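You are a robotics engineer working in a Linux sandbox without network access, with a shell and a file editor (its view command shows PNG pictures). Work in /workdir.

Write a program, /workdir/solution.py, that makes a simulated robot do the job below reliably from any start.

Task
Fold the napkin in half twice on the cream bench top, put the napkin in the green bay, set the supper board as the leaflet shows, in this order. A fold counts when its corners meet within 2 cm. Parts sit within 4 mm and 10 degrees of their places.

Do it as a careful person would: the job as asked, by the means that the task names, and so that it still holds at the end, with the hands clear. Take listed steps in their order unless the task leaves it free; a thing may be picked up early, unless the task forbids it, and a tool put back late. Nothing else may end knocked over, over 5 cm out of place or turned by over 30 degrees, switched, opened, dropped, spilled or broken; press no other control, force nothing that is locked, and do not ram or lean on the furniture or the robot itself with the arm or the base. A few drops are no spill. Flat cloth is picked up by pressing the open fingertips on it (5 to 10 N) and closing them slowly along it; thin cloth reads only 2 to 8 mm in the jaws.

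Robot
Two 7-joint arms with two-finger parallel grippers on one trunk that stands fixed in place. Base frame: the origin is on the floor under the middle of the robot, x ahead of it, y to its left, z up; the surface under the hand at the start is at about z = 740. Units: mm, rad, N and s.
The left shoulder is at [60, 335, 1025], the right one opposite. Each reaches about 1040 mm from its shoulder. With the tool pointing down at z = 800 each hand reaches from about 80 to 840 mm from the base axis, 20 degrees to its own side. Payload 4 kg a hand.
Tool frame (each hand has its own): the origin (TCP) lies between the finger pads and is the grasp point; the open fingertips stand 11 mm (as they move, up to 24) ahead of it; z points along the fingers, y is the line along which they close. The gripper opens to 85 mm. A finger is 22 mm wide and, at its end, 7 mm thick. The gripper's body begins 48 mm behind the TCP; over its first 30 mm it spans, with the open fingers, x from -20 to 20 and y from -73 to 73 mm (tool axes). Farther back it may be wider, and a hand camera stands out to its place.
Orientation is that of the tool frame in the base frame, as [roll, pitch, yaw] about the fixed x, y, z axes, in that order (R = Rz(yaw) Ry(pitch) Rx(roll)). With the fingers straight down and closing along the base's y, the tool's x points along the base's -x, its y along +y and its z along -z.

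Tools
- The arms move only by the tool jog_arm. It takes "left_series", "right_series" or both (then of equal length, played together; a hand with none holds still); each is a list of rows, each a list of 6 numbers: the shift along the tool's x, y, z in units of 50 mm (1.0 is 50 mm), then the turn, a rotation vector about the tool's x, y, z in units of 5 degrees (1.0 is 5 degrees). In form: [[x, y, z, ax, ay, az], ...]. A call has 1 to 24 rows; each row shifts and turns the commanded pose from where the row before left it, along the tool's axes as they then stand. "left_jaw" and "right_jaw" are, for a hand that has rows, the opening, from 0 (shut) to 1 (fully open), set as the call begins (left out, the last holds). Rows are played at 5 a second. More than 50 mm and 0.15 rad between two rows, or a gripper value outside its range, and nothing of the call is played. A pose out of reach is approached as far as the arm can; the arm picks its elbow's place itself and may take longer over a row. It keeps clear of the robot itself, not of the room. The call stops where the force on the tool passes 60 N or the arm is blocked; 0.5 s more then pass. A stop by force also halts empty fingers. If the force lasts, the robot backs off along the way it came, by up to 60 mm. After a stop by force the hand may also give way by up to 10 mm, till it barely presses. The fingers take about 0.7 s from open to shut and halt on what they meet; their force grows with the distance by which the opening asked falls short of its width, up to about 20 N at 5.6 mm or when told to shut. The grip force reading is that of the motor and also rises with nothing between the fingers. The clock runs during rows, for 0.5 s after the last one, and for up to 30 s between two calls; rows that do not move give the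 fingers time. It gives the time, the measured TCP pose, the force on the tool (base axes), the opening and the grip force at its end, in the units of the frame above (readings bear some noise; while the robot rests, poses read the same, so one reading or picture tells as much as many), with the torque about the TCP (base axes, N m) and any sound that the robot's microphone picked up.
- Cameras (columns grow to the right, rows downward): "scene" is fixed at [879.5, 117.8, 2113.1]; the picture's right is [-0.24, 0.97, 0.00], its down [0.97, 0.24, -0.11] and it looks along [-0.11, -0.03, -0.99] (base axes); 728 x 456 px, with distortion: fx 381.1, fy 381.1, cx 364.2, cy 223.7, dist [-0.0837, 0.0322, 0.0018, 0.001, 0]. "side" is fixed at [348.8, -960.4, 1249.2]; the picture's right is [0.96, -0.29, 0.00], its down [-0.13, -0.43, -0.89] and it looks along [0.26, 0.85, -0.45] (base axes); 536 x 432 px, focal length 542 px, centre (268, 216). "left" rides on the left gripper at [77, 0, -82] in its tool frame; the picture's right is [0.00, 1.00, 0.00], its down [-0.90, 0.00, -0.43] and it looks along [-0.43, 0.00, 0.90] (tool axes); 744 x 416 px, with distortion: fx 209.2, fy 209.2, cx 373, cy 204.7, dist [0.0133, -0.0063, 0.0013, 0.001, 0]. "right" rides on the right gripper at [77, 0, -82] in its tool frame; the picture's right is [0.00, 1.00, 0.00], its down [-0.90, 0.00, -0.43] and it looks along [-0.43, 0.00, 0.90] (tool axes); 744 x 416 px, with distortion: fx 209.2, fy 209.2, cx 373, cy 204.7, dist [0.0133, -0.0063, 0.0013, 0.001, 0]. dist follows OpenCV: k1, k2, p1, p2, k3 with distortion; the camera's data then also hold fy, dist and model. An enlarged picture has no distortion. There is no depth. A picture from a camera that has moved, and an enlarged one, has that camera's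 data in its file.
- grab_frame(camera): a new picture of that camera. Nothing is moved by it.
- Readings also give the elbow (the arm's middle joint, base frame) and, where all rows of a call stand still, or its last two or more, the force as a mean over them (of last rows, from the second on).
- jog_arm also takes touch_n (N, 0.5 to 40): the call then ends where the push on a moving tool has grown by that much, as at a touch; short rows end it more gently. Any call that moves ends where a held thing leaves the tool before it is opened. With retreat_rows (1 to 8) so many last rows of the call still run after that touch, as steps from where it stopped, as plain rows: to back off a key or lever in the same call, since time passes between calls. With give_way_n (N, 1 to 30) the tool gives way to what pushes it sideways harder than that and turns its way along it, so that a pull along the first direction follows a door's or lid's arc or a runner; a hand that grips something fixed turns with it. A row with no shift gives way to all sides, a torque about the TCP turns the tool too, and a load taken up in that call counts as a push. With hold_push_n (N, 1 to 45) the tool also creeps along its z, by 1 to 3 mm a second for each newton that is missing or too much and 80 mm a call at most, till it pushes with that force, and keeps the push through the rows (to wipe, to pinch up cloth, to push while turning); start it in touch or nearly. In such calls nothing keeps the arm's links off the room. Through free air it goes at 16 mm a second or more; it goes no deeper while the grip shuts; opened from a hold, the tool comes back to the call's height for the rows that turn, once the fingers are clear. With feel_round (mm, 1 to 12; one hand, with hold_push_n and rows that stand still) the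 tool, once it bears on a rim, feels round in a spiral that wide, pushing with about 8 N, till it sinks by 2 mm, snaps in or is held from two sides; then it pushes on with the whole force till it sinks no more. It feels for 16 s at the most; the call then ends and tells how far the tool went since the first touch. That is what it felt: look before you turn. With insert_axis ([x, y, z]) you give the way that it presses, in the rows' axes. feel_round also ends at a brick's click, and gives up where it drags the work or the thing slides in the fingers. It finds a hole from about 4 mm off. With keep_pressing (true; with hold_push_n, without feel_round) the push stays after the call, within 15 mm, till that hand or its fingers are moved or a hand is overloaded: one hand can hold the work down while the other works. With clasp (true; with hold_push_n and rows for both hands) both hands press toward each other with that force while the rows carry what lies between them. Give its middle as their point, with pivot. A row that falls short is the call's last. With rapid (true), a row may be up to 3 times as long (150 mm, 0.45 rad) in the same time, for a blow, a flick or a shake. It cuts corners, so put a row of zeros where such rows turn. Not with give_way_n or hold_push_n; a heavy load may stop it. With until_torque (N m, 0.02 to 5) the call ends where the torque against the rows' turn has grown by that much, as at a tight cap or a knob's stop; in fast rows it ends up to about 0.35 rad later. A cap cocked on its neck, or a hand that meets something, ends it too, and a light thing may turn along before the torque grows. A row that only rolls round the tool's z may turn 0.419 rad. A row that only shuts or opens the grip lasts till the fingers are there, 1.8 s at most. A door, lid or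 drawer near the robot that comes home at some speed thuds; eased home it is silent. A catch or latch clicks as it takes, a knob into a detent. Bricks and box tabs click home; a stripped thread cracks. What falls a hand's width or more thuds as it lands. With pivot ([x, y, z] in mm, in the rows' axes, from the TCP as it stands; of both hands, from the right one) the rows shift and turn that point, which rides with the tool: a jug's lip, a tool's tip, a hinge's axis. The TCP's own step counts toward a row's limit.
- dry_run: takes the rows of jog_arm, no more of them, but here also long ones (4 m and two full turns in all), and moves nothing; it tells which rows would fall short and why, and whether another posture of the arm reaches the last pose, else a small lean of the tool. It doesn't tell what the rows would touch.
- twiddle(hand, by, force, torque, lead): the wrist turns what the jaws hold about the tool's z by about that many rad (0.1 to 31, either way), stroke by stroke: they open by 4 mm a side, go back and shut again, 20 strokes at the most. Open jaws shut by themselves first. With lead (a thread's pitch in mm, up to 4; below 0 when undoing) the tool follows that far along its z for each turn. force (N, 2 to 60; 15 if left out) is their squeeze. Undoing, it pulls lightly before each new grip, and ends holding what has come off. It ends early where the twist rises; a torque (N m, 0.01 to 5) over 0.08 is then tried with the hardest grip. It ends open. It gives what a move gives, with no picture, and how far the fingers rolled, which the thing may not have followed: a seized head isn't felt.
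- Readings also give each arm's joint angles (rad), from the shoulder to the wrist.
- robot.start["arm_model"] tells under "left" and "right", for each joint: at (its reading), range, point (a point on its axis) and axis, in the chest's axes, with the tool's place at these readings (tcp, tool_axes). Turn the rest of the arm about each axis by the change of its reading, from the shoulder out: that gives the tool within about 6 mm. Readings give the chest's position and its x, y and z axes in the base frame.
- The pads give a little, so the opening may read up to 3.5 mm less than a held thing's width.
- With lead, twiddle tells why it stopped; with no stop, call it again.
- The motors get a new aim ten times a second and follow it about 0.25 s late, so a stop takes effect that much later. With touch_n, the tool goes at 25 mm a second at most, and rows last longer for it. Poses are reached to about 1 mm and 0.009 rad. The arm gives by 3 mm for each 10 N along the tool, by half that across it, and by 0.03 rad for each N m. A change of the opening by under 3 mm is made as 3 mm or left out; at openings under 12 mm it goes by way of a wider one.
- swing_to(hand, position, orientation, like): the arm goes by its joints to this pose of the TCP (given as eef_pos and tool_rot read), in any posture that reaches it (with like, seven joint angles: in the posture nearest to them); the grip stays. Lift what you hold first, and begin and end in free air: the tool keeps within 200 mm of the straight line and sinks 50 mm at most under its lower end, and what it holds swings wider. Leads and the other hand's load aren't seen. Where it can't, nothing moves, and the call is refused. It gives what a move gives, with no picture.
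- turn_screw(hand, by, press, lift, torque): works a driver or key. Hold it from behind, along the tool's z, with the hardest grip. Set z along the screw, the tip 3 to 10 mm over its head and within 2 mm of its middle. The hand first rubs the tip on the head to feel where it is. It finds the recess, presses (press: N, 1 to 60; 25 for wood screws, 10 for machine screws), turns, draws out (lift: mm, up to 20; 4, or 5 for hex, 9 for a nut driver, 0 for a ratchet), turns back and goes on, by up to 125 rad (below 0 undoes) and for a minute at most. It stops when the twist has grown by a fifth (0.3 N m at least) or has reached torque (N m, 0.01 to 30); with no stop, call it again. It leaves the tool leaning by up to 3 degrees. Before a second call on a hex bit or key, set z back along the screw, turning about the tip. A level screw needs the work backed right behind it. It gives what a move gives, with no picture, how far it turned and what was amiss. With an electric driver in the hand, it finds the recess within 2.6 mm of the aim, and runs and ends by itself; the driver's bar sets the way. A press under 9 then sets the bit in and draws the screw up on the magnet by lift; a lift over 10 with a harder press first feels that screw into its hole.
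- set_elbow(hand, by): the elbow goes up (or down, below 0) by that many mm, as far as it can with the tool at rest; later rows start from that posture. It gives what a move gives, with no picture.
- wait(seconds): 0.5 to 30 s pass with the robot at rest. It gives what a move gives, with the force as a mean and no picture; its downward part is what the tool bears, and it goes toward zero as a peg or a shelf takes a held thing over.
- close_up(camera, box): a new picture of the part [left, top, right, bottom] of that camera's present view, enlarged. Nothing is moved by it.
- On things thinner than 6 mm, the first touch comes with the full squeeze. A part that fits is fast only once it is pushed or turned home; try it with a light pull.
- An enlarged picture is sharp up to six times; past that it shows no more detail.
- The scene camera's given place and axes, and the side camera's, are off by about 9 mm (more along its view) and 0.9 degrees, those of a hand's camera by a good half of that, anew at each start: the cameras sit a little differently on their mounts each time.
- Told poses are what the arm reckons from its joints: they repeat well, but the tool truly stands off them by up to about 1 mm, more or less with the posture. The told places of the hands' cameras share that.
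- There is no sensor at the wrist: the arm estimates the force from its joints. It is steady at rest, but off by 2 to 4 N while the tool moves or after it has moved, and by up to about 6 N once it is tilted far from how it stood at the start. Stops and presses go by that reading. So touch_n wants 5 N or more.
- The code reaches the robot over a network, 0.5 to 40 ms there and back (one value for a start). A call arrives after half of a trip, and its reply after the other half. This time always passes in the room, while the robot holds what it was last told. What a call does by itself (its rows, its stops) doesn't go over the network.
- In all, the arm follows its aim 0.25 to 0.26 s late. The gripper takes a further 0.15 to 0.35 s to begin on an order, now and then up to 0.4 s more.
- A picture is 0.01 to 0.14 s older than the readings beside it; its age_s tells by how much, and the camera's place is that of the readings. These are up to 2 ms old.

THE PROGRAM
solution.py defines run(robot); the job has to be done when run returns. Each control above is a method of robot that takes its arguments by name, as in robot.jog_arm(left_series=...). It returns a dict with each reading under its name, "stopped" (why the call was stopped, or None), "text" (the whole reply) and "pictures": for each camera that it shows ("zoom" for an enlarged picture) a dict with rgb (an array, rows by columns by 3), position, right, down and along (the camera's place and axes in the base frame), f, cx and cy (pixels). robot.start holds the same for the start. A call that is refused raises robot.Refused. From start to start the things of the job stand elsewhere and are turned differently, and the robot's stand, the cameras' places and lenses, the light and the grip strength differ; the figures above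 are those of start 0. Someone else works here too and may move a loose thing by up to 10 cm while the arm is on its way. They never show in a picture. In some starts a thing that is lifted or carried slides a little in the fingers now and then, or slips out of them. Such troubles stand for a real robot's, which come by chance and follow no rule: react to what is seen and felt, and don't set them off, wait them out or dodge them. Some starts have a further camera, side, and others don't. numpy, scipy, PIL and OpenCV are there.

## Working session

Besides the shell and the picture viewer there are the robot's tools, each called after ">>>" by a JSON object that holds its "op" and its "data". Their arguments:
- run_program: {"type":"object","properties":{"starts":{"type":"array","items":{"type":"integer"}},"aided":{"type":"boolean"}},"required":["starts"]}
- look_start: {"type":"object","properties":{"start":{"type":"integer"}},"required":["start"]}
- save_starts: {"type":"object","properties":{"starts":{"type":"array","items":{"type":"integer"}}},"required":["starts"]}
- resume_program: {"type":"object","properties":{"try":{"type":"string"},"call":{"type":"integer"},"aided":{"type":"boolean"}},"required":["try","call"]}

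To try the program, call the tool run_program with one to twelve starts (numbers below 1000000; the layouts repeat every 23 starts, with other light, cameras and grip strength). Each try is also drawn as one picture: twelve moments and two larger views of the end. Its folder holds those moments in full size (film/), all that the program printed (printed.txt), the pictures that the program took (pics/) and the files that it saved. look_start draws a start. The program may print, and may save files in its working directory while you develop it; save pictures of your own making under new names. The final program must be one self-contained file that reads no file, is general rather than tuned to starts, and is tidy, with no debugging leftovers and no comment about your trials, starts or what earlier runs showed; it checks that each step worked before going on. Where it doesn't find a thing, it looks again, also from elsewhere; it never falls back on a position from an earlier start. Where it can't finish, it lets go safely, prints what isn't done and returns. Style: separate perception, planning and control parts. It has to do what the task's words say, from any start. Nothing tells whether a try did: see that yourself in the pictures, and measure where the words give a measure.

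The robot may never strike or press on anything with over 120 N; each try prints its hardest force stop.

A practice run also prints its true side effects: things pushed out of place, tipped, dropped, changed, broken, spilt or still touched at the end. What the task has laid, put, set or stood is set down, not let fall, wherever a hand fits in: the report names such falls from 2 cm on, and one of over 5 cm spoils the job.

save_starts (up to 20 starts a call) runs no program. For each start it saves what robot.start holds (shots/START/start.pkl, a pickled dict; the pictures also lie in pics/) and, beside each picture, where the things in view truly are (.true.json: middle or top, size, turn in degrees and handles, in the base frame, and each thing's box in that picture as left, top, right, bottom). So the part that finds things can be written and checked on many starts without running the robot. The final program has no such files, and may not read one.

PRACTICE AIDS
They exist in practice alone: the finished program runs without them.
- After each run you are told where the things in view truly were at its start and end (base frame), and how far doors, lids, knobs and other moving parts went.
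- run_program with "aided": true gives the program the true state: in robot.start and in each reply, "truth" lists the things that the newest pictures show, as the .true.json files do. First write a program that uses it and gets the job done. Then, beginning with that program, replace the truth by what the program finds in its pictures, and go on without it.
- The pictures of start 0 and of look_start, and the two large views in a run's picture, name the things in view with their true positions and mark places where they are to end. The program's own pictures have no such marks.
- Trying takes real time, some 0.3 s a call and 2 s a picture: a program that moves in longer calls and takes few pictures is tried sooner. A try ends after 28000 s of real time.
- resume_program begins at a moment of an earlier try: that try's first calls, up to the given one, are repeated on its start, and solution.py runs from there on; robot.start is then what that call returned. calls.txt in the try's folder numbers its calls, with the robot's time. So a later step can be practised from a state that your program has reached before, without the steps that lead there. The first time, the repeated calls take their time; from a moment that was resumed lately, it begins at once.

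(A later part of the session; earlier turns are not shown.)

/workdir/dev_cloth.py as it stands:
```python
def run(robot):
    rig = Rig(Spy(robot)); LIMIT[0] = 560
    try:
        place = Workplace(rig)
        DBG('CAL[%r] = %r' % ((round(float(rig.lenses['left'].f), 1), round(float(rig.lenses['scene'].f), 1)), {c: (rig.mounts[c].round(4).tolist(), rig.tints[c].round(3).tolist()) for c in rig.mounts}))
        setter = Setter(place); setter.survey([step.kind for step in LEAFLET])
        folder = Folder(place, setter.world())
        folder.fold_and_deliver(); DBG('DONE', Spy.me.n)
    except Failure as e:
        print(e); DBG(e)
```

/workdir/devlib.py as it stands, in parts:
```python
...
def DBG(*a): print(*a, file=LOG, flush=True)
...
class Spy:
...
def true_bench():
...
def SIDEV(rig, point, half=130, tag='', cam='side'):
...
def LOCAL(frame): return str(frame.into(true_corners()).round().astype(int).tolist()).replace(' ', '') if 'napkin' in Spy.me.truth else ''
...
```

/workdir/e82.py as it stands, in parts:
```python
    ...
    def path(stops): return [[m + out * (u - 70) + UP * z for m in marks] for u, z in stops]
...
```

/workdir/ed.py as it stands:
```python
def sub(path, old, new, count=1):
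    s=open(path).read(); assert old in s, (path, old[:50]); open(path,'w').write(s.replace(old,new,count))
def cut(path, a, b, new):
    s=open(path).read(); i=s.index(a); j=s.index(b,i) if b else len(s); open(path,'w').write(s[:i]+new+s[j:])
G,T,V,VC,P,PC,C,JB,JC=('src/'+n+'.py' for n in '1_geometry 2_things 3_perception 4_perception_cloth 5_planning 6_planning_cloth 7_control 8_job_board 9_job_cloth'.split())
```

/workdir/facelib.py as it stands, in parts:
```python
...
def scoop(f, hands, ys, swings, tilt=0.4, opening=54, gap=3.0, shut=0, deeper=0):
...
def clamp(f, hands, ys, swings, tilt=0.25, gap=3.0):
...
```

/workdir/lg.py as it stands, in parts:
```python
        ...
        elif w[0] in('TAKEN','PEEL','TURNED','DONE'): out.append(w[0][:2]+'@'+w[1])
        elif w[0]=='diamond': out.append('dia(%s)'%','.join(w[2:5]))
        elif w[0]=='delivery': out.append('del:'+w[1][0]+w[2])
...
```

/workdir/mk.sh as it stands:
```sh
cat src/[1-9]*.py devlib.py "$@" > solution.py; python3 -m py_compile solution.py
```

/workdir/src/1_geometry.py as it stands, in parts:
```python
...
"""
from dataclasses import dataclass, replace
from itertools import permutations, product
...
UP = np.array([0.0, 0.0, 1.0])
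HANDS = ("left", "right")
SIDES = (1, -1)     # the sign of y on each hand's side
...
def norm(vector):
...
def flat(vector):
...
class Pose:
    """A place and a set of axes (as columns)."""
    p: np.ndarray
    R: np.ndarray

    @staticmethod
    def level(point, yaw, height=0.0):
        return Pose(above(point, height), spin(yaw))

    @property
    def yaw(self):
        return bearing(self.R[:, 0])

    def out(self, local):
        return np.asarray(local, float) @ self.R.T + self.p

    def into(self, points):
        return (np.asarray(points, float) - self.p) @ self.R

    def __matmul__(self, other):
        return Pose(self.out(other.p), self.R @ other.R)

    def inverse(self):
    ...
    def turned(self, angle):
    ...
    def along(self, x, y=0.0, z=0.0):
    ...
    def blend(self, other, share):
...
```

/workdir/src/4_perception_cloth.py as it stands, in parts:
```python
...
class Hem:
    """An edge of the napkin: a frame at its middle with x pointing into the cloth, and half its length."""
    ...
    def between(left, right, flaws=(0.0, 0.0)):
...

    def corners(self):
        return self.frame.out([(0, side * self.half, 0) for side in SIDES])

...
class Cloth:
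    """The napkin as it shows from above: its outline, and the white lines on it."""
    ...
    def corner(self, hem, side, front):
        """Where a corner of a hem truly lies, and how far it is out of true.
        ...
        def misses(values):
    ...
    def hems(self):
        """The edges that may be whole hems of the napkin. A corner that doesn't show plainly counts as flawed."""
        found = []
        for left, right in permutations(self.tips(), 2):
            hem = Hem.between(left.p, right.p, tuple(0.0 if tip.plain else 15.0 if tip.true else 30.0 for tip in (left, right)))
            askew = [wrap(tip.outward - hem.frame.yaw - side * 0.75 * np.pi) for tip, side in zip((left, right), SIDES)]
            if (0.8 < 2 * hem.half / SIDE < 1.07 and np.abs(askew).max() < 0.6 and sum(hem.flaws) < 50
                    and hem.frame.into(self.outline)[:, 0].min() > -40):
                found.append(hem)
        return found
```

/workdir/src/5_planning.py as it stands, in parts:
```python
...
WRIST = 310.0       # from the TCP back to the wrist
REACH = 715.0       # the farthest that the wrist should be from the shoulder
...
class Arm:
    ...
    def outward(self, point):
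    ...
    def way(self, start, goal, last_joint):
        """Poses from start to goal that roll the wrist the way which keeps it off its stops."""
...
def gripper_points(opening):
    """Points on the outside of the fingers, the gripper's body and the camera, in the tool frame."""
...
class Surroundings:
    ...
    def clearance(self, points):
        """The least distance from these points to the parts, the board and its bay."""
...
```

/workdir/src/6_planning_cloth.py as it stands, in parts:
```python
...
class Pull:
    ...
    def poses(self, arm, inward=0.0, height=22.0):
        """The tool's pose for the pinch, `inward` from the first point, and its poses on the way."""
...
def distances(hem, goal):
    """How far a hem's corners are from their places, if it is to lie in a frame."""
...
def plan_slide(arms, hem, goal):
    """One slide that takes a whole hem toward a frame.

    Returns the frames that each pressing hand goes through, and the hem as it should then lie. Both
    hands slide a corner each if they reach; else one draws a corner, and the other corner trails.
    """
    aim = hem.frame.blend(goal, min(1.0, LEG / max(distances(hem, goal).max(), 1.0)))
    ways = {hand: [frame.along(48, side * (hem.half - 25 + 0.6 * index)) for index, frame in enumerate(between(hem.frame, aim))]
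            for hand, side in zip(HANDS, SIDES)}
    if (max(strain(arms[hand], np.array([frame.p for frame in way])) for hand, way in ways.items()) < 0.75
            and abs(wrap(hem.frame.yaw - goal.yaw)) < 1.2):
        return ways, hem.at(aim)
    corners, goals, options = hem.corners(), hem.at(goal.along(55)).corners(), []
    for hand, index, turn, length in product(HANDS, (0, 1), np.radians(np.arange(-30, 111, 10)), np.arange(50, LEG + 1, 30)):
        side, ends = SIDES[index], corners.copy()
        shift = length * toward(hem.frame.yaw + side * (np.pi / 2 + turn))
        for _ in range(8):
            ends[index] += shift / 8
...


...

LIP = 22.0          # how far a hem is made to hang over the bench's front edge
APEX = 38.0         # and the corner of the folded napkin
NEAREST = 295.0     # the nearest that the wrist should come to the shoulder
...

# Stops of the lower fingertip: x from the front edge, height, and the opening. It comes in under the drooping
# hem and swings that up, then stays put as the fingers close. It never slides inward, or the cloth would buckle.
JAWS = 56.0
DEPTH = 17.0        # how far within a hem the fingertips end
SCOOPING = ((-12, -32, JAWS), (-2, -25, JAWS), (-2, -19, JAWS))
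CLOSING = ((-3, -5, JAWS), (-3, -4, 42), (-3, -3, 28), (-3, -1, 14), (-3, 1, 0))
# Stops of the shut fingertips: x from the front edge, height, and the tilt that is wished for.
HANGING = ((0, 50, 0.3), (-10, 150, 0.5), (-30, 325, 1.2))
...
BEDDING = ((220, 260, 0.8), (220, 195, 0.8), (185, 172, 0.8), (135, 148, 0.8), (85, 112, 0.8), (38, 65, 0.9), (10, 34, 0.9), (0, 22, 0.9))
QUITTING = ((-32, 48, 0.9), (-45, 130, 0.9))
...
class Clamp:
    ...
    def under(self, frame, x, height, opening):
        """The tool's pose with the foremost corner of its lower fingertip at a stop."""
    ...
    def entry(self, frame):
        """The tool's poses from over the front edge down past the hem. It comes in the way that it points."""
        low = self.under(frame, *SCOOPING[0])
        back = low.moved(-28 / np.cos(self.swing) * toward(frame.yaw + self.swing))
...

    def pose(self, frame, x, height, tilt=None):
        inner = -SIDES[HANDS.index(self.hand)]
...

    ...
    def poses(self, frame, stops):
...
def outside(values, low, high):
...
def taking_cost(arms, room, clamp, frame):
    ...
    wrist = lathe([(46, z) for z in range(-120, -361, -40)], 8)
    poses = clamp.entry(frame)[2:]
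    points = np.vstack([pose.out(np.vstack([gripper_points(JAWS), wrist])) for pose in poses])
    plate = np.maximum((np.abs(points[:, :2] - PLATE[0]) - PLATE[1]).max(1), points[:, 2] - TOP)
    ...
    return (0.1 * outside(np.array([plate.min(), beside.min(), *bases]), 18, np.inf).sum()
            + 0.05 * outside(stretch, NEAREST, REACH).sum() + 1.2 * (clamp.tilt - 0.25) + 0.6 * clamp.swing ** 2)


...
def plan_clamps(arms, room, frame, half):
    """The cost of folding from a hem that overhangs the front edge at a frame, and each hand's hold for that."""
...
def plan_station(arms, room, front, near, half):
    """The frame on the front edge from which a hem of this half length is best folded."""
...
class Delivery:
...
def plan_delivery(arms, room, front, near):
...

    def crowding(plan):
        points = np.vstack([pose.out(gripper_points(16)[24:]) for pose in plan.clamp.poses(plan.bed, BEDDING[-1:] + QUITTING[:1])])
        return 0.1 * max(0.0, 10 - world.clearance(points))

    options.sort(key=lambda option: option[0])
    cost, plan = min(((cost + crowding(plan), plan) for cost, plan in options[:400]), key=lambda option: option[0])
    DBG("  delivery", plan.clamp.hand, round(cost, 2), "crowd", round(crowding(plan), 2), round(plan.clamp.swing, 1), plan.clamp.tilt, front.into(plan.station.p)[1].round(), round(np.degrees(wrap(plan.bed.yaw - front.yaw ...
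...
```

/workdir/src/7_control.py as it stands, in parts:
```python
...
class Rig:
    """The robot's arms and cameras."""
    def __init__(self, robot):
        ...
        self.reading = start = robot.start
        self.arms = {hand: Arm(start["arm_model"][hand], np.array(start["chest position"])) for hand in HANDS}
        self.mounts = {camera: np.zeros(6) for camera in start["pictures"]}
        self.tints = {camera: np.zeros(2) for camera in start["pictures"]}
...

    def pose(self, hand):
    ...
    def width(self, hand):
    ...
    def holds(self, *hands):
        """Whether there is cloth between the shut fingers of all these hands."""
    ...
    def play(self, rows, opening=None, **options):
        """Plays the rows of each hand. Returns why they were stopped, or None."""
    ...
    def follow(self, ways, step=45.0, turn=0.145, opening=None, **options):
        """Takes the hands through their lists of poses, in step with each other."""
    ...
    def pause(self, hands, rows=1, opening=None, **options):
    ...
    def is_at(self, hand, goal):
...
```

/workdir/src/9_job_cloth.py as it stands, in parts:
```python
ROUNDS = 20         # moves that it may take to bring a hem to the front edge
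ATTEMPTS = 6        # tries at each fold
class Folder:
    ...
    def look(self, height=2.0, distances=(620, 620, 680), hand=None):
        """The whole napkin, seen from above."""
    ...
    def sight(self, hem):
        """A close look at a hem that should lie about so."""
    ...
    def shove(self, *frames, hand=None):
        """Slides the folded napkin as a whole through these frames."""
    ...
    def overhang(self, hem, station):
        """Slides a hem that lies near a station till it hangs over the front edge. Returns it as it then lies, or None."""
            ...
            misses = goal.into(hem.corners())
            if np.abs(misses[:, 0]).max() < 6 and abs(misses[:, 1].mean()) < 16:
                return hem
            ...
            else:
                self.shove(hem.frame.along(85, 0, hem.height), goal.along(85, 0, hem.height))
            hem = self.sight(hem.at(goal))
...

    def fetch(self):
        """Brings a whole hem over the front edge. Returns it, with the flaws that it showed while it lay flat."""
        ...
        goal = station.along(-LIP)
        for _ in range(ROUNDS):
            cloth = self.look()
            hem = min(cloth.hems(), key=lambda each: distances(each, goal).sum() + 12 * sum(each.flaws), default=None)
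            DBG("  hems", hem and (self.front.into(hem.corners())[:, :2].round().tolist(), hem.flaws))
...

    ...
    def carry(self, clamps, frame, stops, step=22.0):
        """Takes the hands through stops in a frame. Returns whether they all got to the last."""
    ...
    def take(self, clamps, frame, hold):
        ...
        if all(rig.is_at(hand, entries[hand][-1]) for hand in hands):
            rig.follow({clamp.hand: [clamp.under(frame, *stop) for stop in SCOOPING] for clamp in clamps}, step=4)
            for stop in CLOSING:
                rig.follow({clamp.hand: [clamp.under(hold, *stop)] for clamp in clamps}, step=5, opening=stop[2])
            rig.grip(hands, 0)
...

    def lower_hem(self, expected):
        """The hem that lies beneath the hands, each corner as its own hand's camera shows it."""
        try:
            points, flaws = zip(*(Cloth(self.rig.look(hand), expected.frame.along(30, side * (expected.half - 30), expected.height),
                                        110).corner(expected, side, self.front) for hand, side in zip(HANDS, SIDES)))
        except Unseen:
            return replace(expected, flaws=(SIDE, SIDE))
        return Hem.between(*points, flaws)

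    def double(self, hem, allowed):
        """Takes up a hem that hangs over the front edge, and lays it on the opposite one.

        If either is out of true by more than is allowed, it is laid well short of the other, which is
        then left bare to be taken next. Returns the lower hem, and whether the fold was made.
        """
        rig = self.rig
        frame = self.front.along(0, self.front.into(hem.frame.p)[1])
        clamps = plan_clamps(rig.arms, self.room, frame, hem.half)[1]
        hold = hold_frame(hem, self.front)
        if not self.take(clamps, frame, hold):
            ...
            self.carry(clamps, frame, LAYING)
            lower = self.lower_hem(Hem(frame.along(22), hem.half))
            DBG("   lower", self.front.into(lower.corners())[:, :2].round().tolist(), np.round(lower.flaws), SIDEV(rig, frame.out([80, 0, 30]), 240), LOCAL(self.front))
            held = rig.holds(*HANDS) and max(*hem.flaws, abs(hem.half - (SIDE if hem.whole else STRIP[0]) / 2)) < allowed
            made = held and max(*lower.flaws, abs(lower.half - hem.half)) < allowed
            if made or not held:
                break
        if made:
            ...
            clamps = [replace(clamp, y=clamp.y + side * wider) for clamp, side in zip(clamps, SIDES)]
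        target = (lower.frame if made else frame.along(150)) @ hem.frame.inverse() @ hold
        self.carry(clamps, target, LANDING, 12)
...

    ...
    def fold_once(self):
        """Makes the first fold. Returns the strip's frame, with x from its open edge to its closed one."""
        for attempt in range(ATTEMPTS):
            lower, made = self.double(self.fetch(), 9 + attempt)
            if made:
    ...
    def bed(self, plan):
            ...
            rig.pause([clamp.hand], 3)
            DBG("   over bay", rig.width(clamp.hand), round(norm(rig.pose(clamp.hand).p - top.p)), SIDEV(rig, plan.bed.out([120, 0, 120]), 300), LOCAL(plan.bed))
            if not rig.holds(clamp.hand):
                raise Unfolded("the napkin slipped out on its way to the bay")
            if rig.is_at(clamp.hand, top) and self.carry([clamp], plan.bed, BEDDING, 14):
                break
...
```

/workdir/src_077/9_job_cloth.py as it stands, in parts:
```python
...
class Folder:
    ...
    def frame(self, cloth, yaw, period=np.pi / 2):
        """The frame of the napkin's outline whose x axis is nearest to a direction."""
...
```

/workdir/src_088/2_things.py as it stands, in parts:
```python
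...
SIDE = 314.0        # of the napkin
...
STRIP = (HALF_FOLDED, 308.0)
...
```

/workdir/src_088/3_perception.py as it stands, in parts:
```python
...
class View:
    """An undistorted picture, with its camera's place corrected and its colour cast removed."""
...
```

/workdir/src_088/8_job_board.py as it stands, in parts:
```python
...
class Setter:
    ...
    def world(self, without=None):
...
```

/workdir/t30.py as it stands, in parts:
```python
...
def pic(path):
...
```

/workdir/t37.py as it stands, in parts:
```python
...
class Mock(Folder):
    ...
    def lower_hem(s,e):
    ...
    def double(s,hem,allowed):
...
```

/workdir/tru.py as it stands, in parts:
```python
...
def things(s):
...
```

View /workdir/v/m.png

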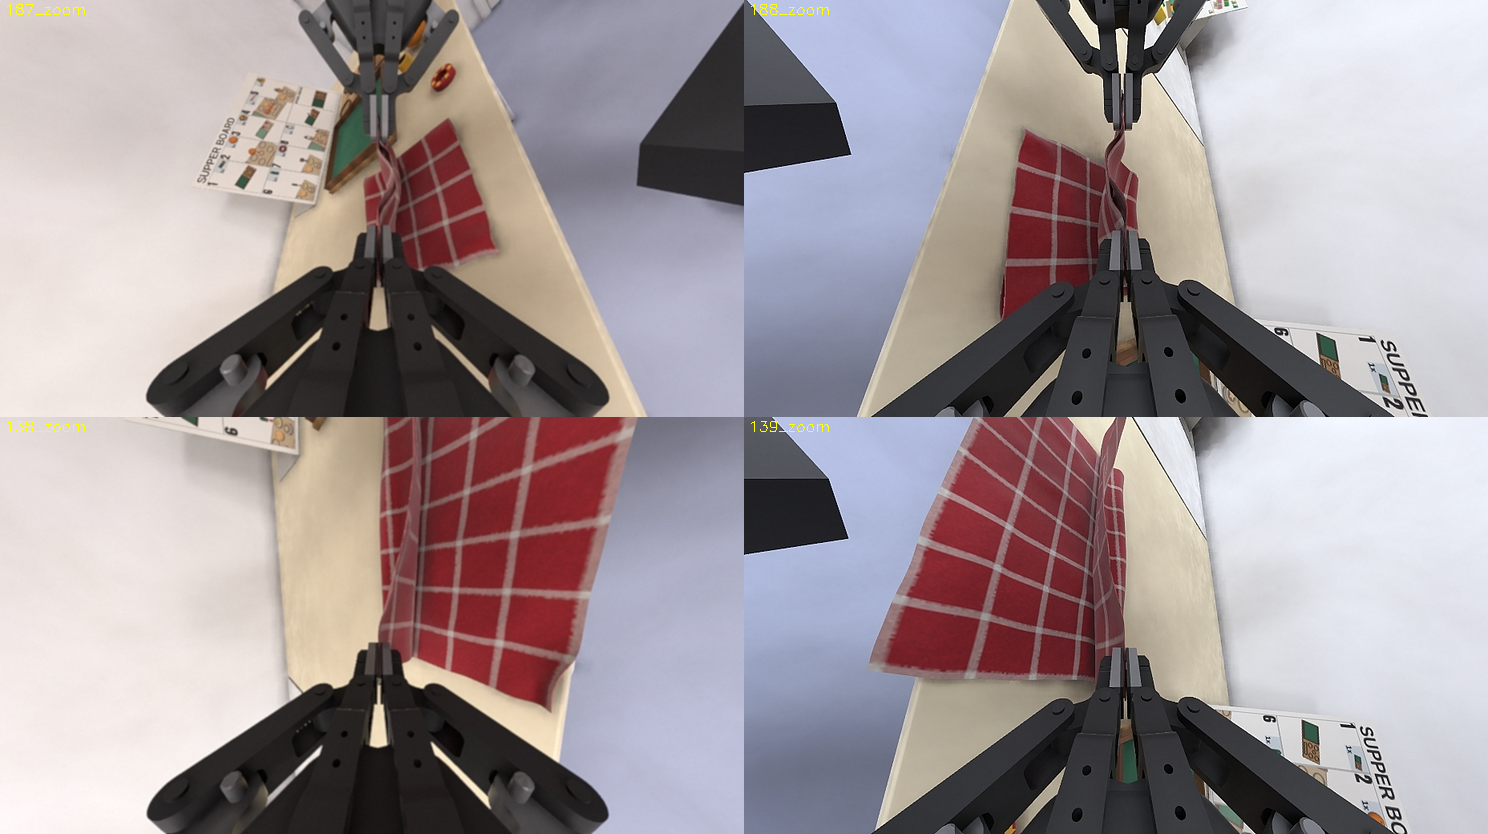

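```bash
cd /workdir && sed -n '173,180p' runs/089_start13/calls.txt && cat > e90.py <<'EOF'
def run(robot):
    rig = Rig(Spy(robot)); rig.look('scene'); bench = true_bench(); E = bench.along(-350)
    mid = (rig.pose('left').p + rig.pose('right').p) / 2
    def show(tag): rig.pause(HANDS, 5); DBG(tag, SIDEV(rig, mid - UP * 170, 300, tag), LOCAL(E), rig.width('left'), rig.width('right'))
    show('start')
    base = {h: rig.pose(h) for h in HANDS}
    def shake(shifts, **k):
        rows = {h: [] for h in HANDS}
        for s in shifts:
            for h in HANDS: rows[h].append(np.r_[(E.R @ s) @ base[h].R / 50, 0, 0, 0].tolist())
        rig.play(rows, **k)
    A = lambda *a: [np.array(x, float) for x in a]
    shake(A((-45, 0, 0), (0, 0, 0), (45, 0, 0), (0, 0, 0), (-45, 0, 0), (0, 0, 0), (45, 0, 0))); show('slow45')
    shake(A((-45, 0, 0), (45, 0, 0), (-45, 0, 0), (45, 0, 0), (-45, 0, 0), (45, 0, 0))); show('fast45')
    shake(A((0, 0, 100), (0, 0, 0), (0, 0, -100), (0, 0, 0), (0, 0, 100), (0, 0, 0), (0, 0, -100)), rapid=True); show('vert100')
    shake(A((-90, 0, 0), (90, 0, 0), (-90, 0, 0), (90, 0, 0)), rapid=True); show('fast90')
EOF
sh mk.sh e90.py
```

```text
173 326.3 s jog_arm
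174 327.2 s jog_arm
175 327.2 s close_up
176 331.4 s jog_arm
177 332.3 s jog_arm
178 332.3 s close_up
179 337.8 s jog_arm
180 338.7 s jog_arm
```

>>> {"op": "resume_program", "data": {"try": "089_start13", "call": 177, "aided": true}}

```text
start 13: the program ran to its end; ended at 351 s after 19 calls; force stops 0; side effects: napkin is still touched; picture: runs/090_start13/film.png
truly, at the start (base frame, mm): napkin middle [662.0, 179.0, 755.0], its own corners [[688.0, 211.0, 741.0], [744.0, 184.0, 755.0], [686.0, 71.0, 741.0], [555.0, 270.0, 741.0]], 36% lying open; cream bench top top [840.0, -20.0, 740.0], turned -90.0 degrees; green bay top [730.0, -90.0, 752.0], turned -90.0 degrees; milk bottle middle [762.0, -494.0, 786.0], turned 173.0 degrees; candle holder middle [526.0, -106.0, 757.0], turned 55.0 degrees; clementine middle [568.0, -190.0, 760.0], turned 46.0 degrees; mince pie middle [555.0, -358.0, 751.0], turned 1.0 degrees; mince pie middle [650.0, -544.0, 751.0], turned 27.0 degrees; candle middle [574.0, -266.0, 766.0], turned 143.0 degrees; candle ring middle [516.0, 31.0, 744.0], turned 169.0 degrees; carrot middle [649.0, -446.0, 749.0], turned -3.0 degrees; candle rest middle [555.0, -440.0, 748.0], turned -90.0 degrees; supper board middle [730.0, -190.0, 753.0], turned -90.0 degrees
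truly, at the end (base frame, mm): napkin middle [459.0, 323.0, 920.0], its own corners [[449.0, 171.0, 1083.0], [438.0, 185.0, 777.0], [478.0, 476.0, 765.0], [451.0, 476.0, 1078.0]], 11% lying open; cream bench top top [840.0, -20.0, 740.0], turned -90.0 degrees; green bay top [730.0, -90.0, 752.0], turned -90.0 degrees; milk bottle middle [762.0, -494.0, 786.0], turned 173.0 degrees; candle holder middle [526.0, -106.0, 757.0], turned 55.0 degrees; clementine middle [568.0, -190.0, 760.0], turned 46.0 degrees; mince pie middle [555.0, -358.0, 751.0], turned 1.0 degrees; mince pie middle [650.0, -544.0, 751.0], turned 27.0 degrees; candle middle [574.0, -266.0, 766.0], turned 143.0 degrees; candle ring middle [516.0, 31.0, 744.0], turned 169.0 degrees; carrot middle [649.0, -446.0, 749.0], turned -3.0 degrees
```

```bash
cd /workdir && cat runs/090_start13/log.txt | cut -c1-200; python3 pk.py 400 5 090_13:s00,s01,s02,s03,s04
```

```text
start s00 start z 343 41 26 339  [[-40,190,343],[-55,211,41],[-12,494,26],[-40,496,339]] 1.6 1.6
slow45 s01 slow45 z 343 41 26 338  [[-41,190,343],[-58,208,41],[-15,494,26],[-39,496,338]] 1.6 1.6
fast45 s02 fast45 z 343 41 27 339  [[-40,191,343],[-54,208,41],[-5,494,27],[-39,496,339]] 1.6 1.6
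vert100 s03 vert100 z 342 39 26 338  [[-41,191,342],[-56,208,39],[-13,496,26],[-39,496,338]] 1.6 1.6
fast90 s04 fast90 z 343 37 25 338  [[-41,191,343],[-51,204,37],[-12,496,25],[-39,496,338]] 1.6 1.6
```

View /workdir/v/m.png

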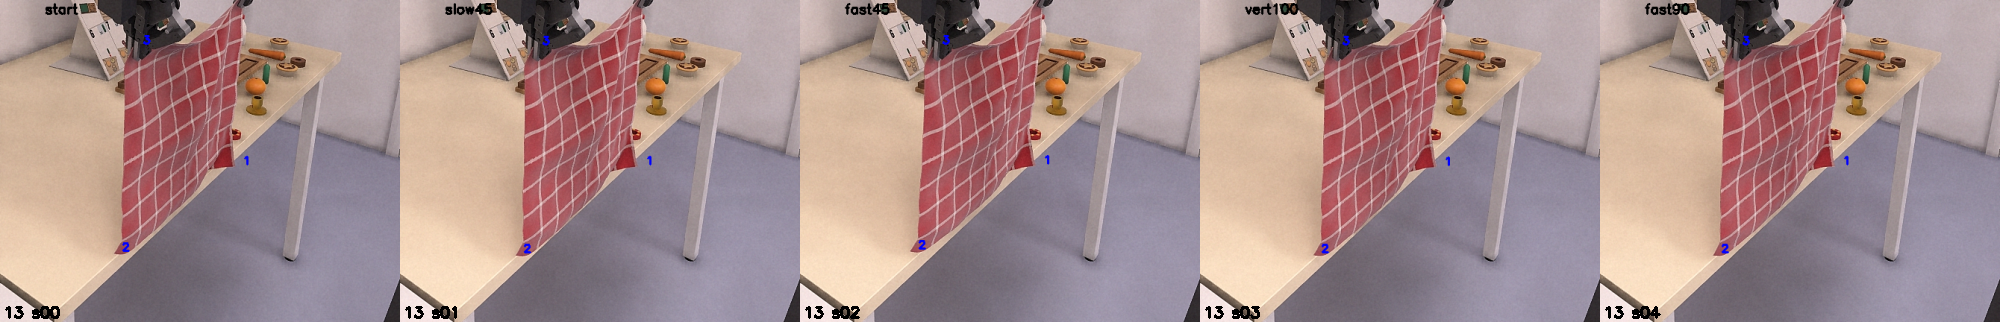

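```bash
cd /workdir; grep -h "^front" runs/089_*/log.txt | cut -c1-80; grep -h "diamond" runs/089_*/log.txt | cut -c1-120; cat > t39.py <<'EOF'
# offline: lower hem by each camera.  t39.py run
import sys
exec(open('t30.py').read().split('def looks')[0])
np.set_printoptions(precision=0,suppress=True)
for d in sorted(glob.glob(f'runs/{sys.argv[1]}_start*')):
    L=open(d+'/log.txt').read().split('\n'); s=int(d.split('start')[1])
    b=[t for t in things(s%23) if t['name']=='cream bench top'][0]; E=Pose.level(b['top'],np.radians(b['yaw']+90)).along(-350)
    cal=eval([l for l in L if l.startswith('CAL')][0].split('] = ')[1])
    f=[l for l in L if l.startswith('front')][0]; m=re.findall(r'-?\d+\.\d*',f); front=E.along(float(m[0]),float(m[1])).turned(np.radians(float(m[3])))
    calls=open(d+'/calls.txt').read().split('\n'); zs=[int(c.split()[0]) for c in calls if 'close_up' in c]
    F=dict(zip(zs,sorted(glob.glob(d+'/pics/*_zoom.png'))))
    for i,l in enumerate(L):
        if l.startswith('TAKEN'):
            n=int(l.split()[1]); low=[x for x in L[i:] if x.startswith('   lower')]
            hem=[x for x in L[:i] if x.startswith('  hem ')][-1]
            if not low: continue
            hc=np.array(json.loads(re.findall(r'\[\[.*?\]\]',hem)[0])); half=(hc[0,1]-hc[1,1])/2
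            if half>100: continue
            C=np.array(json.loads(re.findall(r'\[\[-?\d+,-?\d+,-?\d+\].*\]\]',low[0])[-1])); C=C[C[:,2]<20]
            ex=Hem(front.along(22,hc[:,1].mean()),half); out=[]
            for side in SIDES:
                for k,h in enumerate(HANDS):
                    v=View(pic(F[n+6+k]),np.array(cal[h][0]),cal[h][1])
                    try: p,fl=Cloth(v,ex.frame.along(30,side*(half-30),ex.height),110).corner(ex,side,front); out.append(f'{h[0]}{front.into(p)[:2]} {fl:.0f}')
                    except Unseen: out.append('-')
                out.append('|')
            print(s,*out,C[:,:2].tolist())
EOF
python3 t39.py 089
```

```text
front (array([  0.4, 258.4,   0. ]), -0.25) [-3.1  0.   0. ]
front (array([  0.3, 240.6,   0. ]), 0.03) [ 1. -0.  0.]
front (array([  1.7, 245.7,   0. ]), -0.28) [-2.5  0.   0. ]
front (array([  0.9, 180.5,   0. ]), -0.1) [1. 0. 0.]
front (array([  0.2, 308.2,   0. ]), -0.22) [-3.8  0.   0. ]
front (array([  0.6, 302.7,   0. ]), -0.14) [-4.7 -0.   0. ]
front (array([  2.1, 258.1,   0. ]), -0.56) [-1.7  0.   0. ]
front (array([  0.7, 236.8,   0. ]), -0.33) [-4.6  0.   0. ]
front (array([  0.1, 259.2,   0. ]), -0.15) [-2.2 -0.   0. ]
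front (array([  1.1, 240.5,   0. ]), -0.41) [0.1 0.  0. ]
  diamond 164 1 0 0 [[-39,167,-13],[-40,164,-11],[-34,172,-22],[-40,167,-18]]
  diamond 191 0 -3 0 [[-40,5,-18],[-39,7,-16],[-31,8,-20],[-34,11,-16]]
  diamond 198 0 1 0 [[-29,5,-20],[-40,-1,-9],[-33,8,-27],[-32,5,-26]]
  diamond 177 1 0 0 [[-45,75,-7],[-42,77,-5],[-34,83,-13],[-38,86,-14]]
  diamond 190 1 -1 0 [[-32,108,-25],[-27,111,-27],[-30,112,-11],[-31,106,-19]]Traceback (most recent call last):
  File "/workdir/t39.py", line 23, in <module>
    v=View(pic(F[n+6+k]),np.array(cal[h][0]),cal[h][1])
               ~^^^^^^^
KeyError: 139
```

```bash
cd /workdir && sed -i 's/F\[n+6+k\]/F[[z for z in zs if z>n+3][k]]/' t39.py && python3 t39.py 089; python3 t39.py 087
```

```text
0 l[ 39. 127.] 6 r[ 40. 130.] 8 | l[ 29. -24.] 5 r[ 29. -22.] 4 | [[44, 134], [38, 132]]
1 l[ 35. -16.] 3 r[ 39. -19.] 2 | l[  46. -170.] 6 r[  46. -157.] 22 | [[37, -14], [35, -12]]
11 l[ 34. 172.] 4 r[ 38. 172.] 2 | l[43. 20.] 4 r[47. 22.] 3 | [[36, 174], [38, 177]]
18 l[ 39. 132.] 3 r[ 36. 131.] 2 | l[ 31. -19.] 2 r[ 29. -17.] 3 | [[38, 136], [36, 136]]
20 l[ 46. -51.] 3 r[ 46. -49.] 1 | l[  48. -209.] 6 r[  47. -200.] 4 | [[44, -54], [46, -47]]
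5 l[ 41. 191.] 3 r[ 37. 191.] 6 | l[39. 36.] 3 r[34. 37.] 3 | [[32, 32], [32, 36]]
0 l[ 34. 118.] 12 r[ 34. 119.] 10 | l[ 29. -23.] 8 r[ 28. -19.] 9 | [[46, 138], [34, 127]]
11 l[ 41. 192.] 7 r[ 44. 192.] 6 | l[29. 42.] 7 r[33. 43.] 7 | [[44, 199], [39, 190]]
18 l[ 48. 145.] 11 r[ 45. 145.] 10 | l[ 44. -10.] 7 r[42. -6.] 8 | [[46, 151], [37, 140]]
3 l[ 51. 217.] 3 r[ 49. 217.] 3 | l[36. 66.] 5 r[36. 69.] 5 | [[49, 219], [53, 222]]
7 l[ 45. 217.] 3 r[ 45. 217.] 4 | l[48. 66.] 2 r[47. 68.] 2 | [[47, 223], [43, 222]]
```

```bash
cd /workdir && grep -H "^FOLD\|   down" runs/089_*/log.txt | sed 's/runs.089_start//; s/.log.txt//' | grep -B1 FOLD | grep -v "^--" | cut -c1-130
```

```text
0:   down [[15,-111,4],[29,-112,27],[26,198,28],[12,199,1]]
0:FOLD1 111 [2. 1. 2.] [[14,-112,2],[14,-111,3],[18,199,3],[11,200,1]]
0:   down [[48,129,26],[44,126,29],[44,134,1],[38,132,6]]
0:FOLD2 155 [1. 1.] [[39,131,4],[37,129,5],[44,134,1],[38,133,2]]
1:   down [[-18,-147,0],[-3,-151,22],[17,158,26],[4,158,14]]
1:FOLD1 127 [3. 4. 2.] [[-18,-149,-2],[-12,-152,4],[6,160,6],[1,159,9]]
11:   down [[12,-71,4],[25,-69,29],[22,241,28],[13,242,1]]
11:FOLD1 129 [3. 1. 3.] [[12,-71,2],[13,-70,3],[14,242,3],[13,242,1]]
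11:   down [[37,174,31],[38,175,31],[35,174,1],[36,176,4]]
11:FOLD2 182 [2. 1.] [[26,176,2],[29,176,3],[35,174,1],[35,176,1]]
18:   down [[12,-144,1],[26,-141,28],[15,167,26],[3,167,1]]
18:FOLD1 144 [3. 0. 3.] [[12,-145,1],[15,-143,4],[6,168,1],[3,168,1]]
18:   down [[58,126,12],[41,127,29],[38,136,1],[36,136,2]]
18:FOLD2 189 [1. 1.] [[40,131,2],[35,129,16],[38,136,1],[36,136,1]]
20:   down [[27,-203,2],[39,-199,24],[33,107,30],[22,111,1]]
20:FOLD1 124 [1. 3. 3.] [[27,-203,1],[28,-199,2],[25,108,2],[21,112,1]]
20:   down [[48,-58,31],[46,-57,34],[43,-54,2],[42,-48,2]]
20:FOLD2 167 [1. 2.] [[30,-51,8],[33,-54,9],[40,-53,1],[39,-47,2]]
5:   down [[17,-132,2],[30,-130,28],[31,179,27],[13,176,1]]
5:FOLD1 134 [2. 1. 4.] [[16,-133,1],[17,-128,6],[21,179,2],[13,176,1]]
5:   down [[32,32,5],[31,36,1],[42,41,25],[43,34,23]]
5:FOLD2 181 [2. 1.] [[31,32,3],[31,36,1],[34,40,5],[34,33,4]]
```

```bash
cd /workdir && cat > /tmp/e3.py <<'EOF'
import sys; sys.path.insert(0,'/workdir')
from ed import *
# ---- scoop
cut(PC, "# Stops of the lower fingertip", "# Stops of the shut fingertips", '''# Stops of the lower fingertip: x from the front edge, height, and the opening. It comes in under the drooping
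# hem and swings that up, then stays put as the fingers close. It never slides inward, or the cloth would buckle.
JAWS = 64.0
DEPTH = 17.0        # how far within a hem the fingertips end
BENEATH = ((-14, -36, JAWS), (-4, -33, JAWS))
CLOSING = ((-3, -5, JAWS), (-3, -4, 46), (-3, -3, 29), (-3, -1, 14), (-3, 1, 0))
''')
sub(PC, "LIP = 22.0 ", "LIP = 21.0 ")
sub(PC, "APEX = 38.0 ", "APEX = 33.0 ")
sub(PC, "low = self.under(frame, *SCOOPING[0])", "low = self.under(frame, *BENEATH[0])")
sub(PC, '''    def pose(self, frame, x, height, tilt=None):''', '''    def scoop(self, frame, hold):
        """The tool's poses that swing the hem up. The finger rubs to and fro, so that no layer sticks on it."""
        first, last = np.array(BENEATH[1]), np.array(CLOSING[0])
        return [self.under(frame.blend(hold, share).along(0, aside), *first + share * (last - first))
                for share, aside in zip(np.linspace(0, 1, 9), (0, 6, -6, 6, -6, 6, -6, 6, 0))]

    def pose(self, frame, x, height, tilt=None):''')
cut(JC, "            rig.follow({clamp.hand: [clamp.under(frame, *stop) for stop in SCOOPING]", "                rig.follow({clamp.hand: [clamp.under(hold, *stop)]", '''            rig.follow({clamp.hand: clamp.scoop(frame, hold) for clamp in clamps}, step=6.5)
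            for stop in CLOSING[1:]:
''')
# ---- reach
sub(PC, '''    poses = clamp.entry(frame)[2:]
    points = np.vstack([pose.out(np.vstack([gripper_points(JAWS), wrist])) for pose in poses])''', '''    poses = clamp.entry(frame)
    points = np.vstack([pose.out(np.vstack([gripper_points(JAWS), wrist])) for pose in poses[2:]])''')
sub(PC, "+ 0.05 * outside(stretch, NEAREST, REACH).sum() + 1.2", "+ 0.05 * outside(stretch, NEAREST - 15, REACH).sum() + 1.2")
sub(PC, '''    def crowding(plan):
        points = np.vstack([pose.out(gripper_points(16)[24:]) for pose in plan.clamp.poses(plan.bed, BEDDING[-1:] + QUITTING[:1])])
        return 0.1 * max(0.0, 10 - world.clearance(points))
''', '''    def crowding(plan):
        """Grows as the gripper comes near a part in the end, or the wrist passes over the shoulder on the way."""
        points = np.vstack([pose.out(gripper_points(16)[24:]) for pose in plan.clamp.poses(plan.bed, BEDDING[-1:] + QUITTING[:1])])
        passing = min(norm(flat(pose.out([0, 0, -WRIST]) - plan.clamp.arm.shoulder)) for pose in plan.way(plan.station))
        return 0.1 * max(0.0, 10 - world.clearance(points)) + 0.01 * max(0.0, 200 - passing)
''')
sub(PC, "for cost, plan in options[:400])", "for hand in HANDS\n                      for cost, plan in [option for option in options if option[1].clamp.hand == hand][:200])")
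# ---- inward slides
sub(PC, '''    ways = {hand: [frame.along(48, side * (hem.half - 25 + 0.6 * index)) for index, frame in enumerate(between(hem.frame, aim))]
            for hand, side in zip(HANDS, SIDES)}
''', '''    depths = np.where(aim.into(hem.corners())[:, 0] < -4, 125, 48)      # cloth can be pulled, but not pushed
    ways = {hand: [frame.along(depth, side * (hem.half - 25 + 0.6 * index)) for index, frame in enumerate(between(hem.frame, aim))]
            for hand, side, depth in zip(HANDS, SIDES, depths)}
''')
sub(JC, "if np.abs(misses[:, 0]).max() < 6 and", "if np.abs(misses[:, 0] + 2).max() < 8 and")
sub(JC, "self.shove(hem.frame.along(85, 0, hem.height), goal.along(85, 0, hem.height))", "self.shove(hem.frame.along(68, 0, hem.height), goal.along(68, 0, hem.height))")
# ---- flawless hem first
sub(VC, '''            hem = Hem.between(left.p, right.p, tuple(0.0 if tip.plain else 15.0 if tip.true else 30.0 for tip in (left, right)))
''', '''            hem = Hem.between(left.p, right.p, tuple(0.0 if tip.plain else 12.0 if tip.true else 30.0 for tip in (left, right)))
''')
sub(VC, '''    def corners(self):''', '''    @property
    def fault(self):
        """The worst of its flaws, counting what it lacks in length."""
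        return max(*self.flaws, abs(self.half - (SIDE - 6 if self.whole else STRIP[0]) / 2))

    def corners(self):''')
sub(JC, "distances(each, goal).sum() + 12 * sum(each.flaws)", "distances(each, goal).sum() + 30 * max(each.fault - 6, 0)")
cut(JC, '''    def fetch(self):''', '''        for _ in range(ROUNDS):''', '''    def fetch(self, bare):
        """Brings a whole hem over the front edge: the one that was left bare, if any, or else the best.

        Returns it, with the flaws that it showed while it lay flat.
        """
        station = plan_station(self.rig.arms, self.room, self.front, self.front.p, SIDE / 2)
        goal = station.along(-LIP)
        if bare is not None:
            hem = self.sight(bare)
            hanging = self.overhang(hem, station) if hem.whole else None
            if hanging is not None:
                return replace(hanging, flaws=np.maximum(hem.flaws, hanging.flaws))
''')
sub(JC, '''        for attempt in range(ATTEMPTS):
            lower, made = self.double(self.fetch(), 9 + attempt)''', '''        lower = None
        for attempt in range(ATTEMPTS):
            lower, made = self.double(self.fetch(lower), 9 + attempt)''')
cut(JC, "    def lower_hem(self, expected):", "    def double(self", '''    def lower_hem(self, expected):
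        """The hem that lies beneath the hands. A corner is judged by its own hand's camera, or of a short hem by either."""
        views = {hand: self.rig.look(hand) for hand in HANDS}
        corners = []
        for hand, side in zip(HANDS, SIDES):
            near = expected.frame.along(30, side * (expected.half - 30), expected.height)
            found = [(expected.frame.out([0, side * expected.half, 0]), SIDE)]
            for camera in [hand] if expected.whole else HANDS:
                with suppress(Unseen):
                    found.append(Cloth(views[camera], near, 110).corner(expected, side, self.front))
            corners.append(min(found, key=lambda corner: corner[1]))
        points, flaws = zip(*corners)
        return Hem.between(*points, flaws)

''')
sub(G, "from dataclasses import", "from contextlib import suppress\nfrom dataclasses import")
sub(JC, '''        clamps = plan_clamps(rig.arms, self.room, frame, hem.half)[1]
''', '''        tucked = hem.whole and hem.fault > allowed      # then the corners are left free to fall open
        clamps = plan_clamps(rig.arms, self.room, frame, hem.half - 42 * tucked)[1]
''')
sub(JC, "Hem(frame.along(22), hem.half))", "Hem(frame.along(16 if hem.whole else 36), hem.half))")
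sub(JC, '''            held = rig.holds(*HANDS) and max(*hem.flaws, abs(hem.half - (SIDE if hem.whole else STRIP[0]) / 2)) < allowed
            made = held and max(*lower.flaws, abs(lower.half - hem.half)) < allowed
            if made or not held:
''', '''            made = rig.holds(*HANDS) and max(hem.fault, lower.fault) < allowed
            if lower.fault < allowed or not rig.holds(*HANDS):
''')
sub(JC, "frame.along(150))", "frame.along(170))")
EOF
python3 /tmp/e3.py && sh mk.sh dev_cloth.py && python3 t37.py 7 | grep -i "!!\|station\|deliv\|done\|Error" | cut -c1-200;  for s in 1 20 18 5 19 0; do python3 t37.py $s | grep -i "!!\|station\|deliv\|done\|Error" | cut -c1-150 | uniq -c | head -8; done; cat t36.py | head -30
```

```text
  station 157.0 -50.0 [1.1, 0.8, 0.6, 0.5, 0.7, 0.4, 0.9, 1.7, 2.5, 2.3, 3.5]
  station 75.25 -12.0 [1.4, 1.2, 1.1, 1.0, 0.9, 0.9, 0.9, 0.8, 0.7, 0.7, 0.7, 0.6, 0.8, 0.7, 0.9, 1.8, 3.0, 2.7, 3.8]
  delivery right 0.21 crowd 0.0 0.1 0.25 -66.0 -45 [0.8, 0.8, 0.8, 0.8, 0.8, 0.9, 0.9, 0.9]
mock done 4
      1   station 157.0 -146.0 [1.2, 1.0, 1.0, 1.8, 3.0, 4.9, 5.6, 7.1, 8.6, 11.0, 13.3, 16.3]
      1   station 75.25 -208.0 [3.0, 2.0, 1.8, 2.5, 3.6, 5.5, 6.0, 7.4, 8.9, 10.6, 12.0, 13.6, 15.9, 17.2, 18.5, 22.0, 26.1, 32.4, 38.5, 46.5]
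      1   delivery left 0.33 crowd 0.0 -0.3 0.25 -2.0 -45 [0.8, 0.8, 0.8, 0.8, 0.8, 0.9, 0.9, 0.9]
      1 mock done 4
      1   station 157.0 -165.0 [1.7, 2.4, 4.0, 5.3, 6.2, 7.6, 9.6, 11.6, 12.5, 15.5, 17.8, 20.0]
      1   station 75.25 -247.0 [2.4, 3.0, 4.5, 5.7, 6.5, 7.8, 9.7, 11.7, 12.6, 15.1, 16.5, 17.5, 19.5, 23.9, 28.3, 33.4, 40.6, 48.3, 57.6, 69.1]
      1   delivery left 0.32 crowd 0.0 -0.2 0.25 -41.0 -45 [0.8, 0.8, 0.8, 0.8, 0.8, 0.9, 0.9, 0.9]
      1 mock done 3
      1   station 157.0 -35.0 [1.0, 0.7, 0.6, 1.5, 2.6, 2.3, 3.1]
      1   station 75.25 -17.0 [1.2, 1.0, 0.9, 0.8, 0.7, 0.7, 0.7, 0.6, 0.7, 0.8, 0.8, 1.6, 3.0, 2.7, 3.4, 5.0]
      1   delivery right 0.21 crowd 0.0 0.1 0.25 -71.0 -45 [0.8, 0.8, 0.8, 0.8, 0.8, 0.9, 0.9, 0.9]
      1 mock done 3
      1   station 157.0 -95.0 [0.5, 0.3, 0.2, 0.2, 0.2, 0.3, 0.3, 0.5, 1.9, 2.7]
      1   station 75.25 -17.0 [2.3, 1.9, 1.3, 1.1, 1.1, 0.8, 0.7, 0.7, 0.7, 0.7, 0.6, 0.7, 0.7, 0.8, 0.8, 0.9, 2.2, 2.8, 5.4]
      1   delivery right 0.2 crowd 0.0 0.1 0.25 -10.0 -45 [0.8, 0.8, 0.8, 0.8, 0.8, 0.9, 0.9, 0.9]
      1 mock done 3
      1   station 157.0 -43.0 [0.4, 0.2, 0.0, 0.1, 0.1, 1.0, 1.6, 3.2]
      1    !! stretch left 735 [ 31.8 472.8 250. ]
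      1   station 75.25 -65.0 [1.0, 0.7, 0.5, 0.4, 0.4, 0.4, 0.4, 0.4, 0.5, 0.5, 0.5, 0.6, 0.6, 1.1, 2.1, 3.5]
      1   delivery right 0.2 crowd 0.0 0.1 0.25 -79.0 -45 [0.8, 0.8, 0.8, 0.8, 0.8, 0.9, 0.9, 0.9]
      1 mock done 3
      1   station 157.0 -58.0 [0.4, 0.2, 0.1, 0.1, 0.1, 0.1, 0.2, 1.4, 1.9, 3.8]
      1   station 75.25 -80.0 [0.8, 0.5, 0.4, 0.4, 0.4, 0.4, 0.4, 0.4, 0.4, 0.5, 0.6, 0.9, 2.4, 4.2, 6.9, 13.1, 21.1, 31.8]
      1   delivery left 0.26 crowd 0.0 -0.2 0.25 46.0 45 [0.8, 0.8, 0.8, 0.8, 0.8, 0.9, 0.9, 0.9]
      1 mock done 3
import glob,pickle,time,sys
src=''.join(open(f).read() for f in sorted(glob.glob('src/[1-6]*.py')))
def DBG(*a): print(*a)
exec(compile(src,'src','exec'))
from tru import things
np.set_printoptions(precision=2,suppress=True,legacy='1.25')
def setup(s):
    st=pickle.load(open(f'shots/{s}/start.pkl','rb')); th=things(s)
    arms={h:Arm(st['arm_model'][h],np.array(st['chest position'])) for h in HANDS}
    b=[t for t in th if t['name']=='cream bench top'][0]; bench=Pose.level(b['top'],np.radians(b['yaw']+90))
    bd=([t for t in th if t['name']=='supper board']+[0])[0]; bay=[t for t in th if 'bay' in t['name']][0]
    c=lambda t: np.array(t.get('centre',t.get('top')),float)
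    bd=bd or {'centre':c(bay)+100*bench.R[:,1]*(1 if s%23 in (10,15) else -1)}
    board=Pose.level(c(bd),bearing(c(bd)-c(bay)))
    parts=[Part(k,Pose.level(c(t),np.radians(t.get('yaw',0)))) for t in th for k in KINDS if k.name==t['name']]
    return arms,Room(Surroundings(bench,board,parts)),bench.along(-350),bench
if __name__=='__main__':
  for s in map(int,sys.argv[1:]):
    arms,room,front,bench=setup(s); t=time.time(); print('==',s,[front.into(a.shoulder)[:2].round() for a in arms.values()])
    for half in (157,75):
        f=plan_station(arms,room,front,front.out([150,330,0]),half); cost,cl=plan_clamps(arms,room,f,half)
        print('   ',round(cost,2),[(round(c.swing,1),c.tilt,round(taking_cost(arms,room,c,f),2),np.round(c.tilts(f,HANGING+LAYING)[0],1).tolist()) for c in cl])
    plan_delivery(arms,room,front,front.out([100,300,0])); print('   t',round(time.time()-t,1))
```

```bash
cd /workdir && cat > /tmp/e4.py <<'EOF'
import sys; sys.path.insert(0,'/workdir')
from ed import *
sub(PC, '''        """Grows as the gripper comes near a part in the end, or the wrist passes over the shoulder on the way."""''', '''        """Grows as the gripper comes near a part in the end, or the arm has to pan far on the way."""''')
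sub(PC, '''        passing = min(norm(flat(pose.out([0, 0, -WRIST]) - plan.clamp.arm.shoulder)) for pose in plan.way(plan.station))
        return 0.1 * max(0.0, 10 - world.clearance(points)) + 0.01 * max(0.0, 200 - passing)
''', '''        pans = [plan.clamp.arm.outward(pose.out([0, 0, -WRIST])) for pose in plan.way(plan.station)]
        return 0.1 * max(0.0, 10 - world.clearance(points)) + max(0.0, np.ptp(np.unwrap(pans)) - 1.2)
''')
EOF
python3 /tmp/e4.py; python3 t36.py $(seq 0 22) | grep "==\|deliv" | cut -c1-110 | paste - - | sed 's/array//g; s/\[0.8, .*//'
```

```text
== 0 [([-430.,  205.]), ([-431., -466.])]	  delivery right 0.3 crowd 0.0 0.4 0.25 226.0 -45 
== 1 [([-211.,  165.]), ([-681., -311.])]	  delivery left 1.07 crowd 0.64 -0.6 0.25 379.0 -45 
== 2 [([-431.,  305.]), ([-433., -365.])]	  delivery right 0.24 crowd 0.0 0.2 0.25 242.0 45 [0.75, 0.8, 0.8, 0.8, 0.8, 0.9, 0.9, 0.9]
== 3 [([-430.,  356.]), ([-432., -315.])]	  delivery right 0.2 crowd 0.0 0.1 0.25 268.0 -45 
== 4 [([-429.,  355.]), ([-434., -314.])]	  delivery right 0.2 crowd 0.0 0.1 0.25 259.0 -45 
== 5 [([-731.,  251.]), ([-266., -226.])]	  delivery right 0.25 crowd 0.05 0.1 0.25 330.0 -45 
== 6 [([-431.,  205.]), ([-430., -465.])]	  delivery right 0.29 crowd 0.0 0.4 0.25 257.0 -45 
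== 7 [([-429.,  405.]), ([-433., -264.])]	  delivery right 0.2 crowd 0.0 0.1 0.25 314.0 -45 
== 8 [([-433.,  204.]), ([-429., -465.])]	  delivery right 0.37 crowd 0.1 0.3 0.25 198.0 -45 
== 9 [([-431.,  205.]), ([-431., -465.])]	  delivery right 0.3 crowd 0.0 0.4 0.25 244.0 -45 
== 10 [([-431.,  305.]), ([-433., -365.])]	  delivery right 0.21 crowd 0.0 0.1 0.25 235.0 -45 
== 11 [([-430.,  305.]), ([-433., -364.])]	  delivery right 0.22 crowd 0.0 0.1 0.25 218.0 45 
== 12 [([-430.,  305.]), ([-431., -365.])]	  delivery right 0.22 crowd 0.0 0.1 0.25 218.0 45 
== 13 [([-428.,  355.]), ([-433., -314.])]	  delivery right 0.2 crowd 0.0 0.1 0.25 250.0 -45 
== 14 [([-432.,  305.]), ([-434., -364.])]	  delivery right 0.21 crowd 0.0 0.1 0.25 224.0 45 
== 15 [([-434.,  204.]), ([-430., -465.])]	  delivery right 0.32 crowd 0.0 0.4 0.25 261.0 -50 
== 16 [([-430.,  306.]), ([-432., -365.])]	  delivery right 0.22 crowd 0.0 0.1 0.25 212.0 45 
== 17 [([-430.,  355.]), ([-434., -313.])]	  delivery right 0.2 crowd 0.0 0.1 0.25 267.0 45 
== 18 [([-428.,  405.]), ([-427., -265.])]	  delivery right 0.2 crowd 0.0 0.1 0.25 309.0 -45 
== 19 [([-681.,  252.]), ([-217., -225.])]	  delivery right 0.29 crowd 0.09 0.1 0.25 341.0 -45 
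== 20 [([-211.,  116.]), ([-681., -360.])]	  delivery left 0.96 crowd 0.54 -0.6 0.25 339.0 -45 
== 21 [([-430.,  405.]), ([-433., -265.])]	  delivery right 0.2 crowd 0.0 0.1 0.25 298.0 -45 
== 22 [([-429.,  305.]), ([-432., -365.])]	  delivery right 0.22 crowd 0.0 0.2 0.25 247.0 -45 
```

```bash
cd /workdir && cat > /tmp/e5.py <<'EOF'
import sys; sys.path.insert(0,'/workdir')
from ed import *
sub(JC, "            if rig.is_at(clamp.hand, top) and self.carry(", "            if norm(rig.pose(clamp.hand).p - top.p) < 70 and self.carry(")
sub(JC, '''DBG("   over bay", rig.width(clamp.hand), round(norm(rig.pose(clamp.hand).p - top.p)),''', '''DBG("   over bay", rig.width(clamp.hand), round(norm(rig.pose(clamp.hand).p - top.p)), np.round(rig.reading[clamp.hand + "_joint angles"], 2).tolist(),''')
sub('lg.py', "elif w[0]=='diamond': out.append('dia(%s)'%','.join(w[2:5]))", "elif w[0]=='diamond': out.append('dia(%s)'%','.join(w[2:5])+('<'+near(c)+'>' if c is not None else ''))\n        elif w[:2]==['over','bay']: out.append('ob'+w[3])")
EOF
python3 /tmp/e5.py; sh mk.sh dev_cloth.py && python3 t37.py 1 | tail -1
```

```text
mock done 4
```

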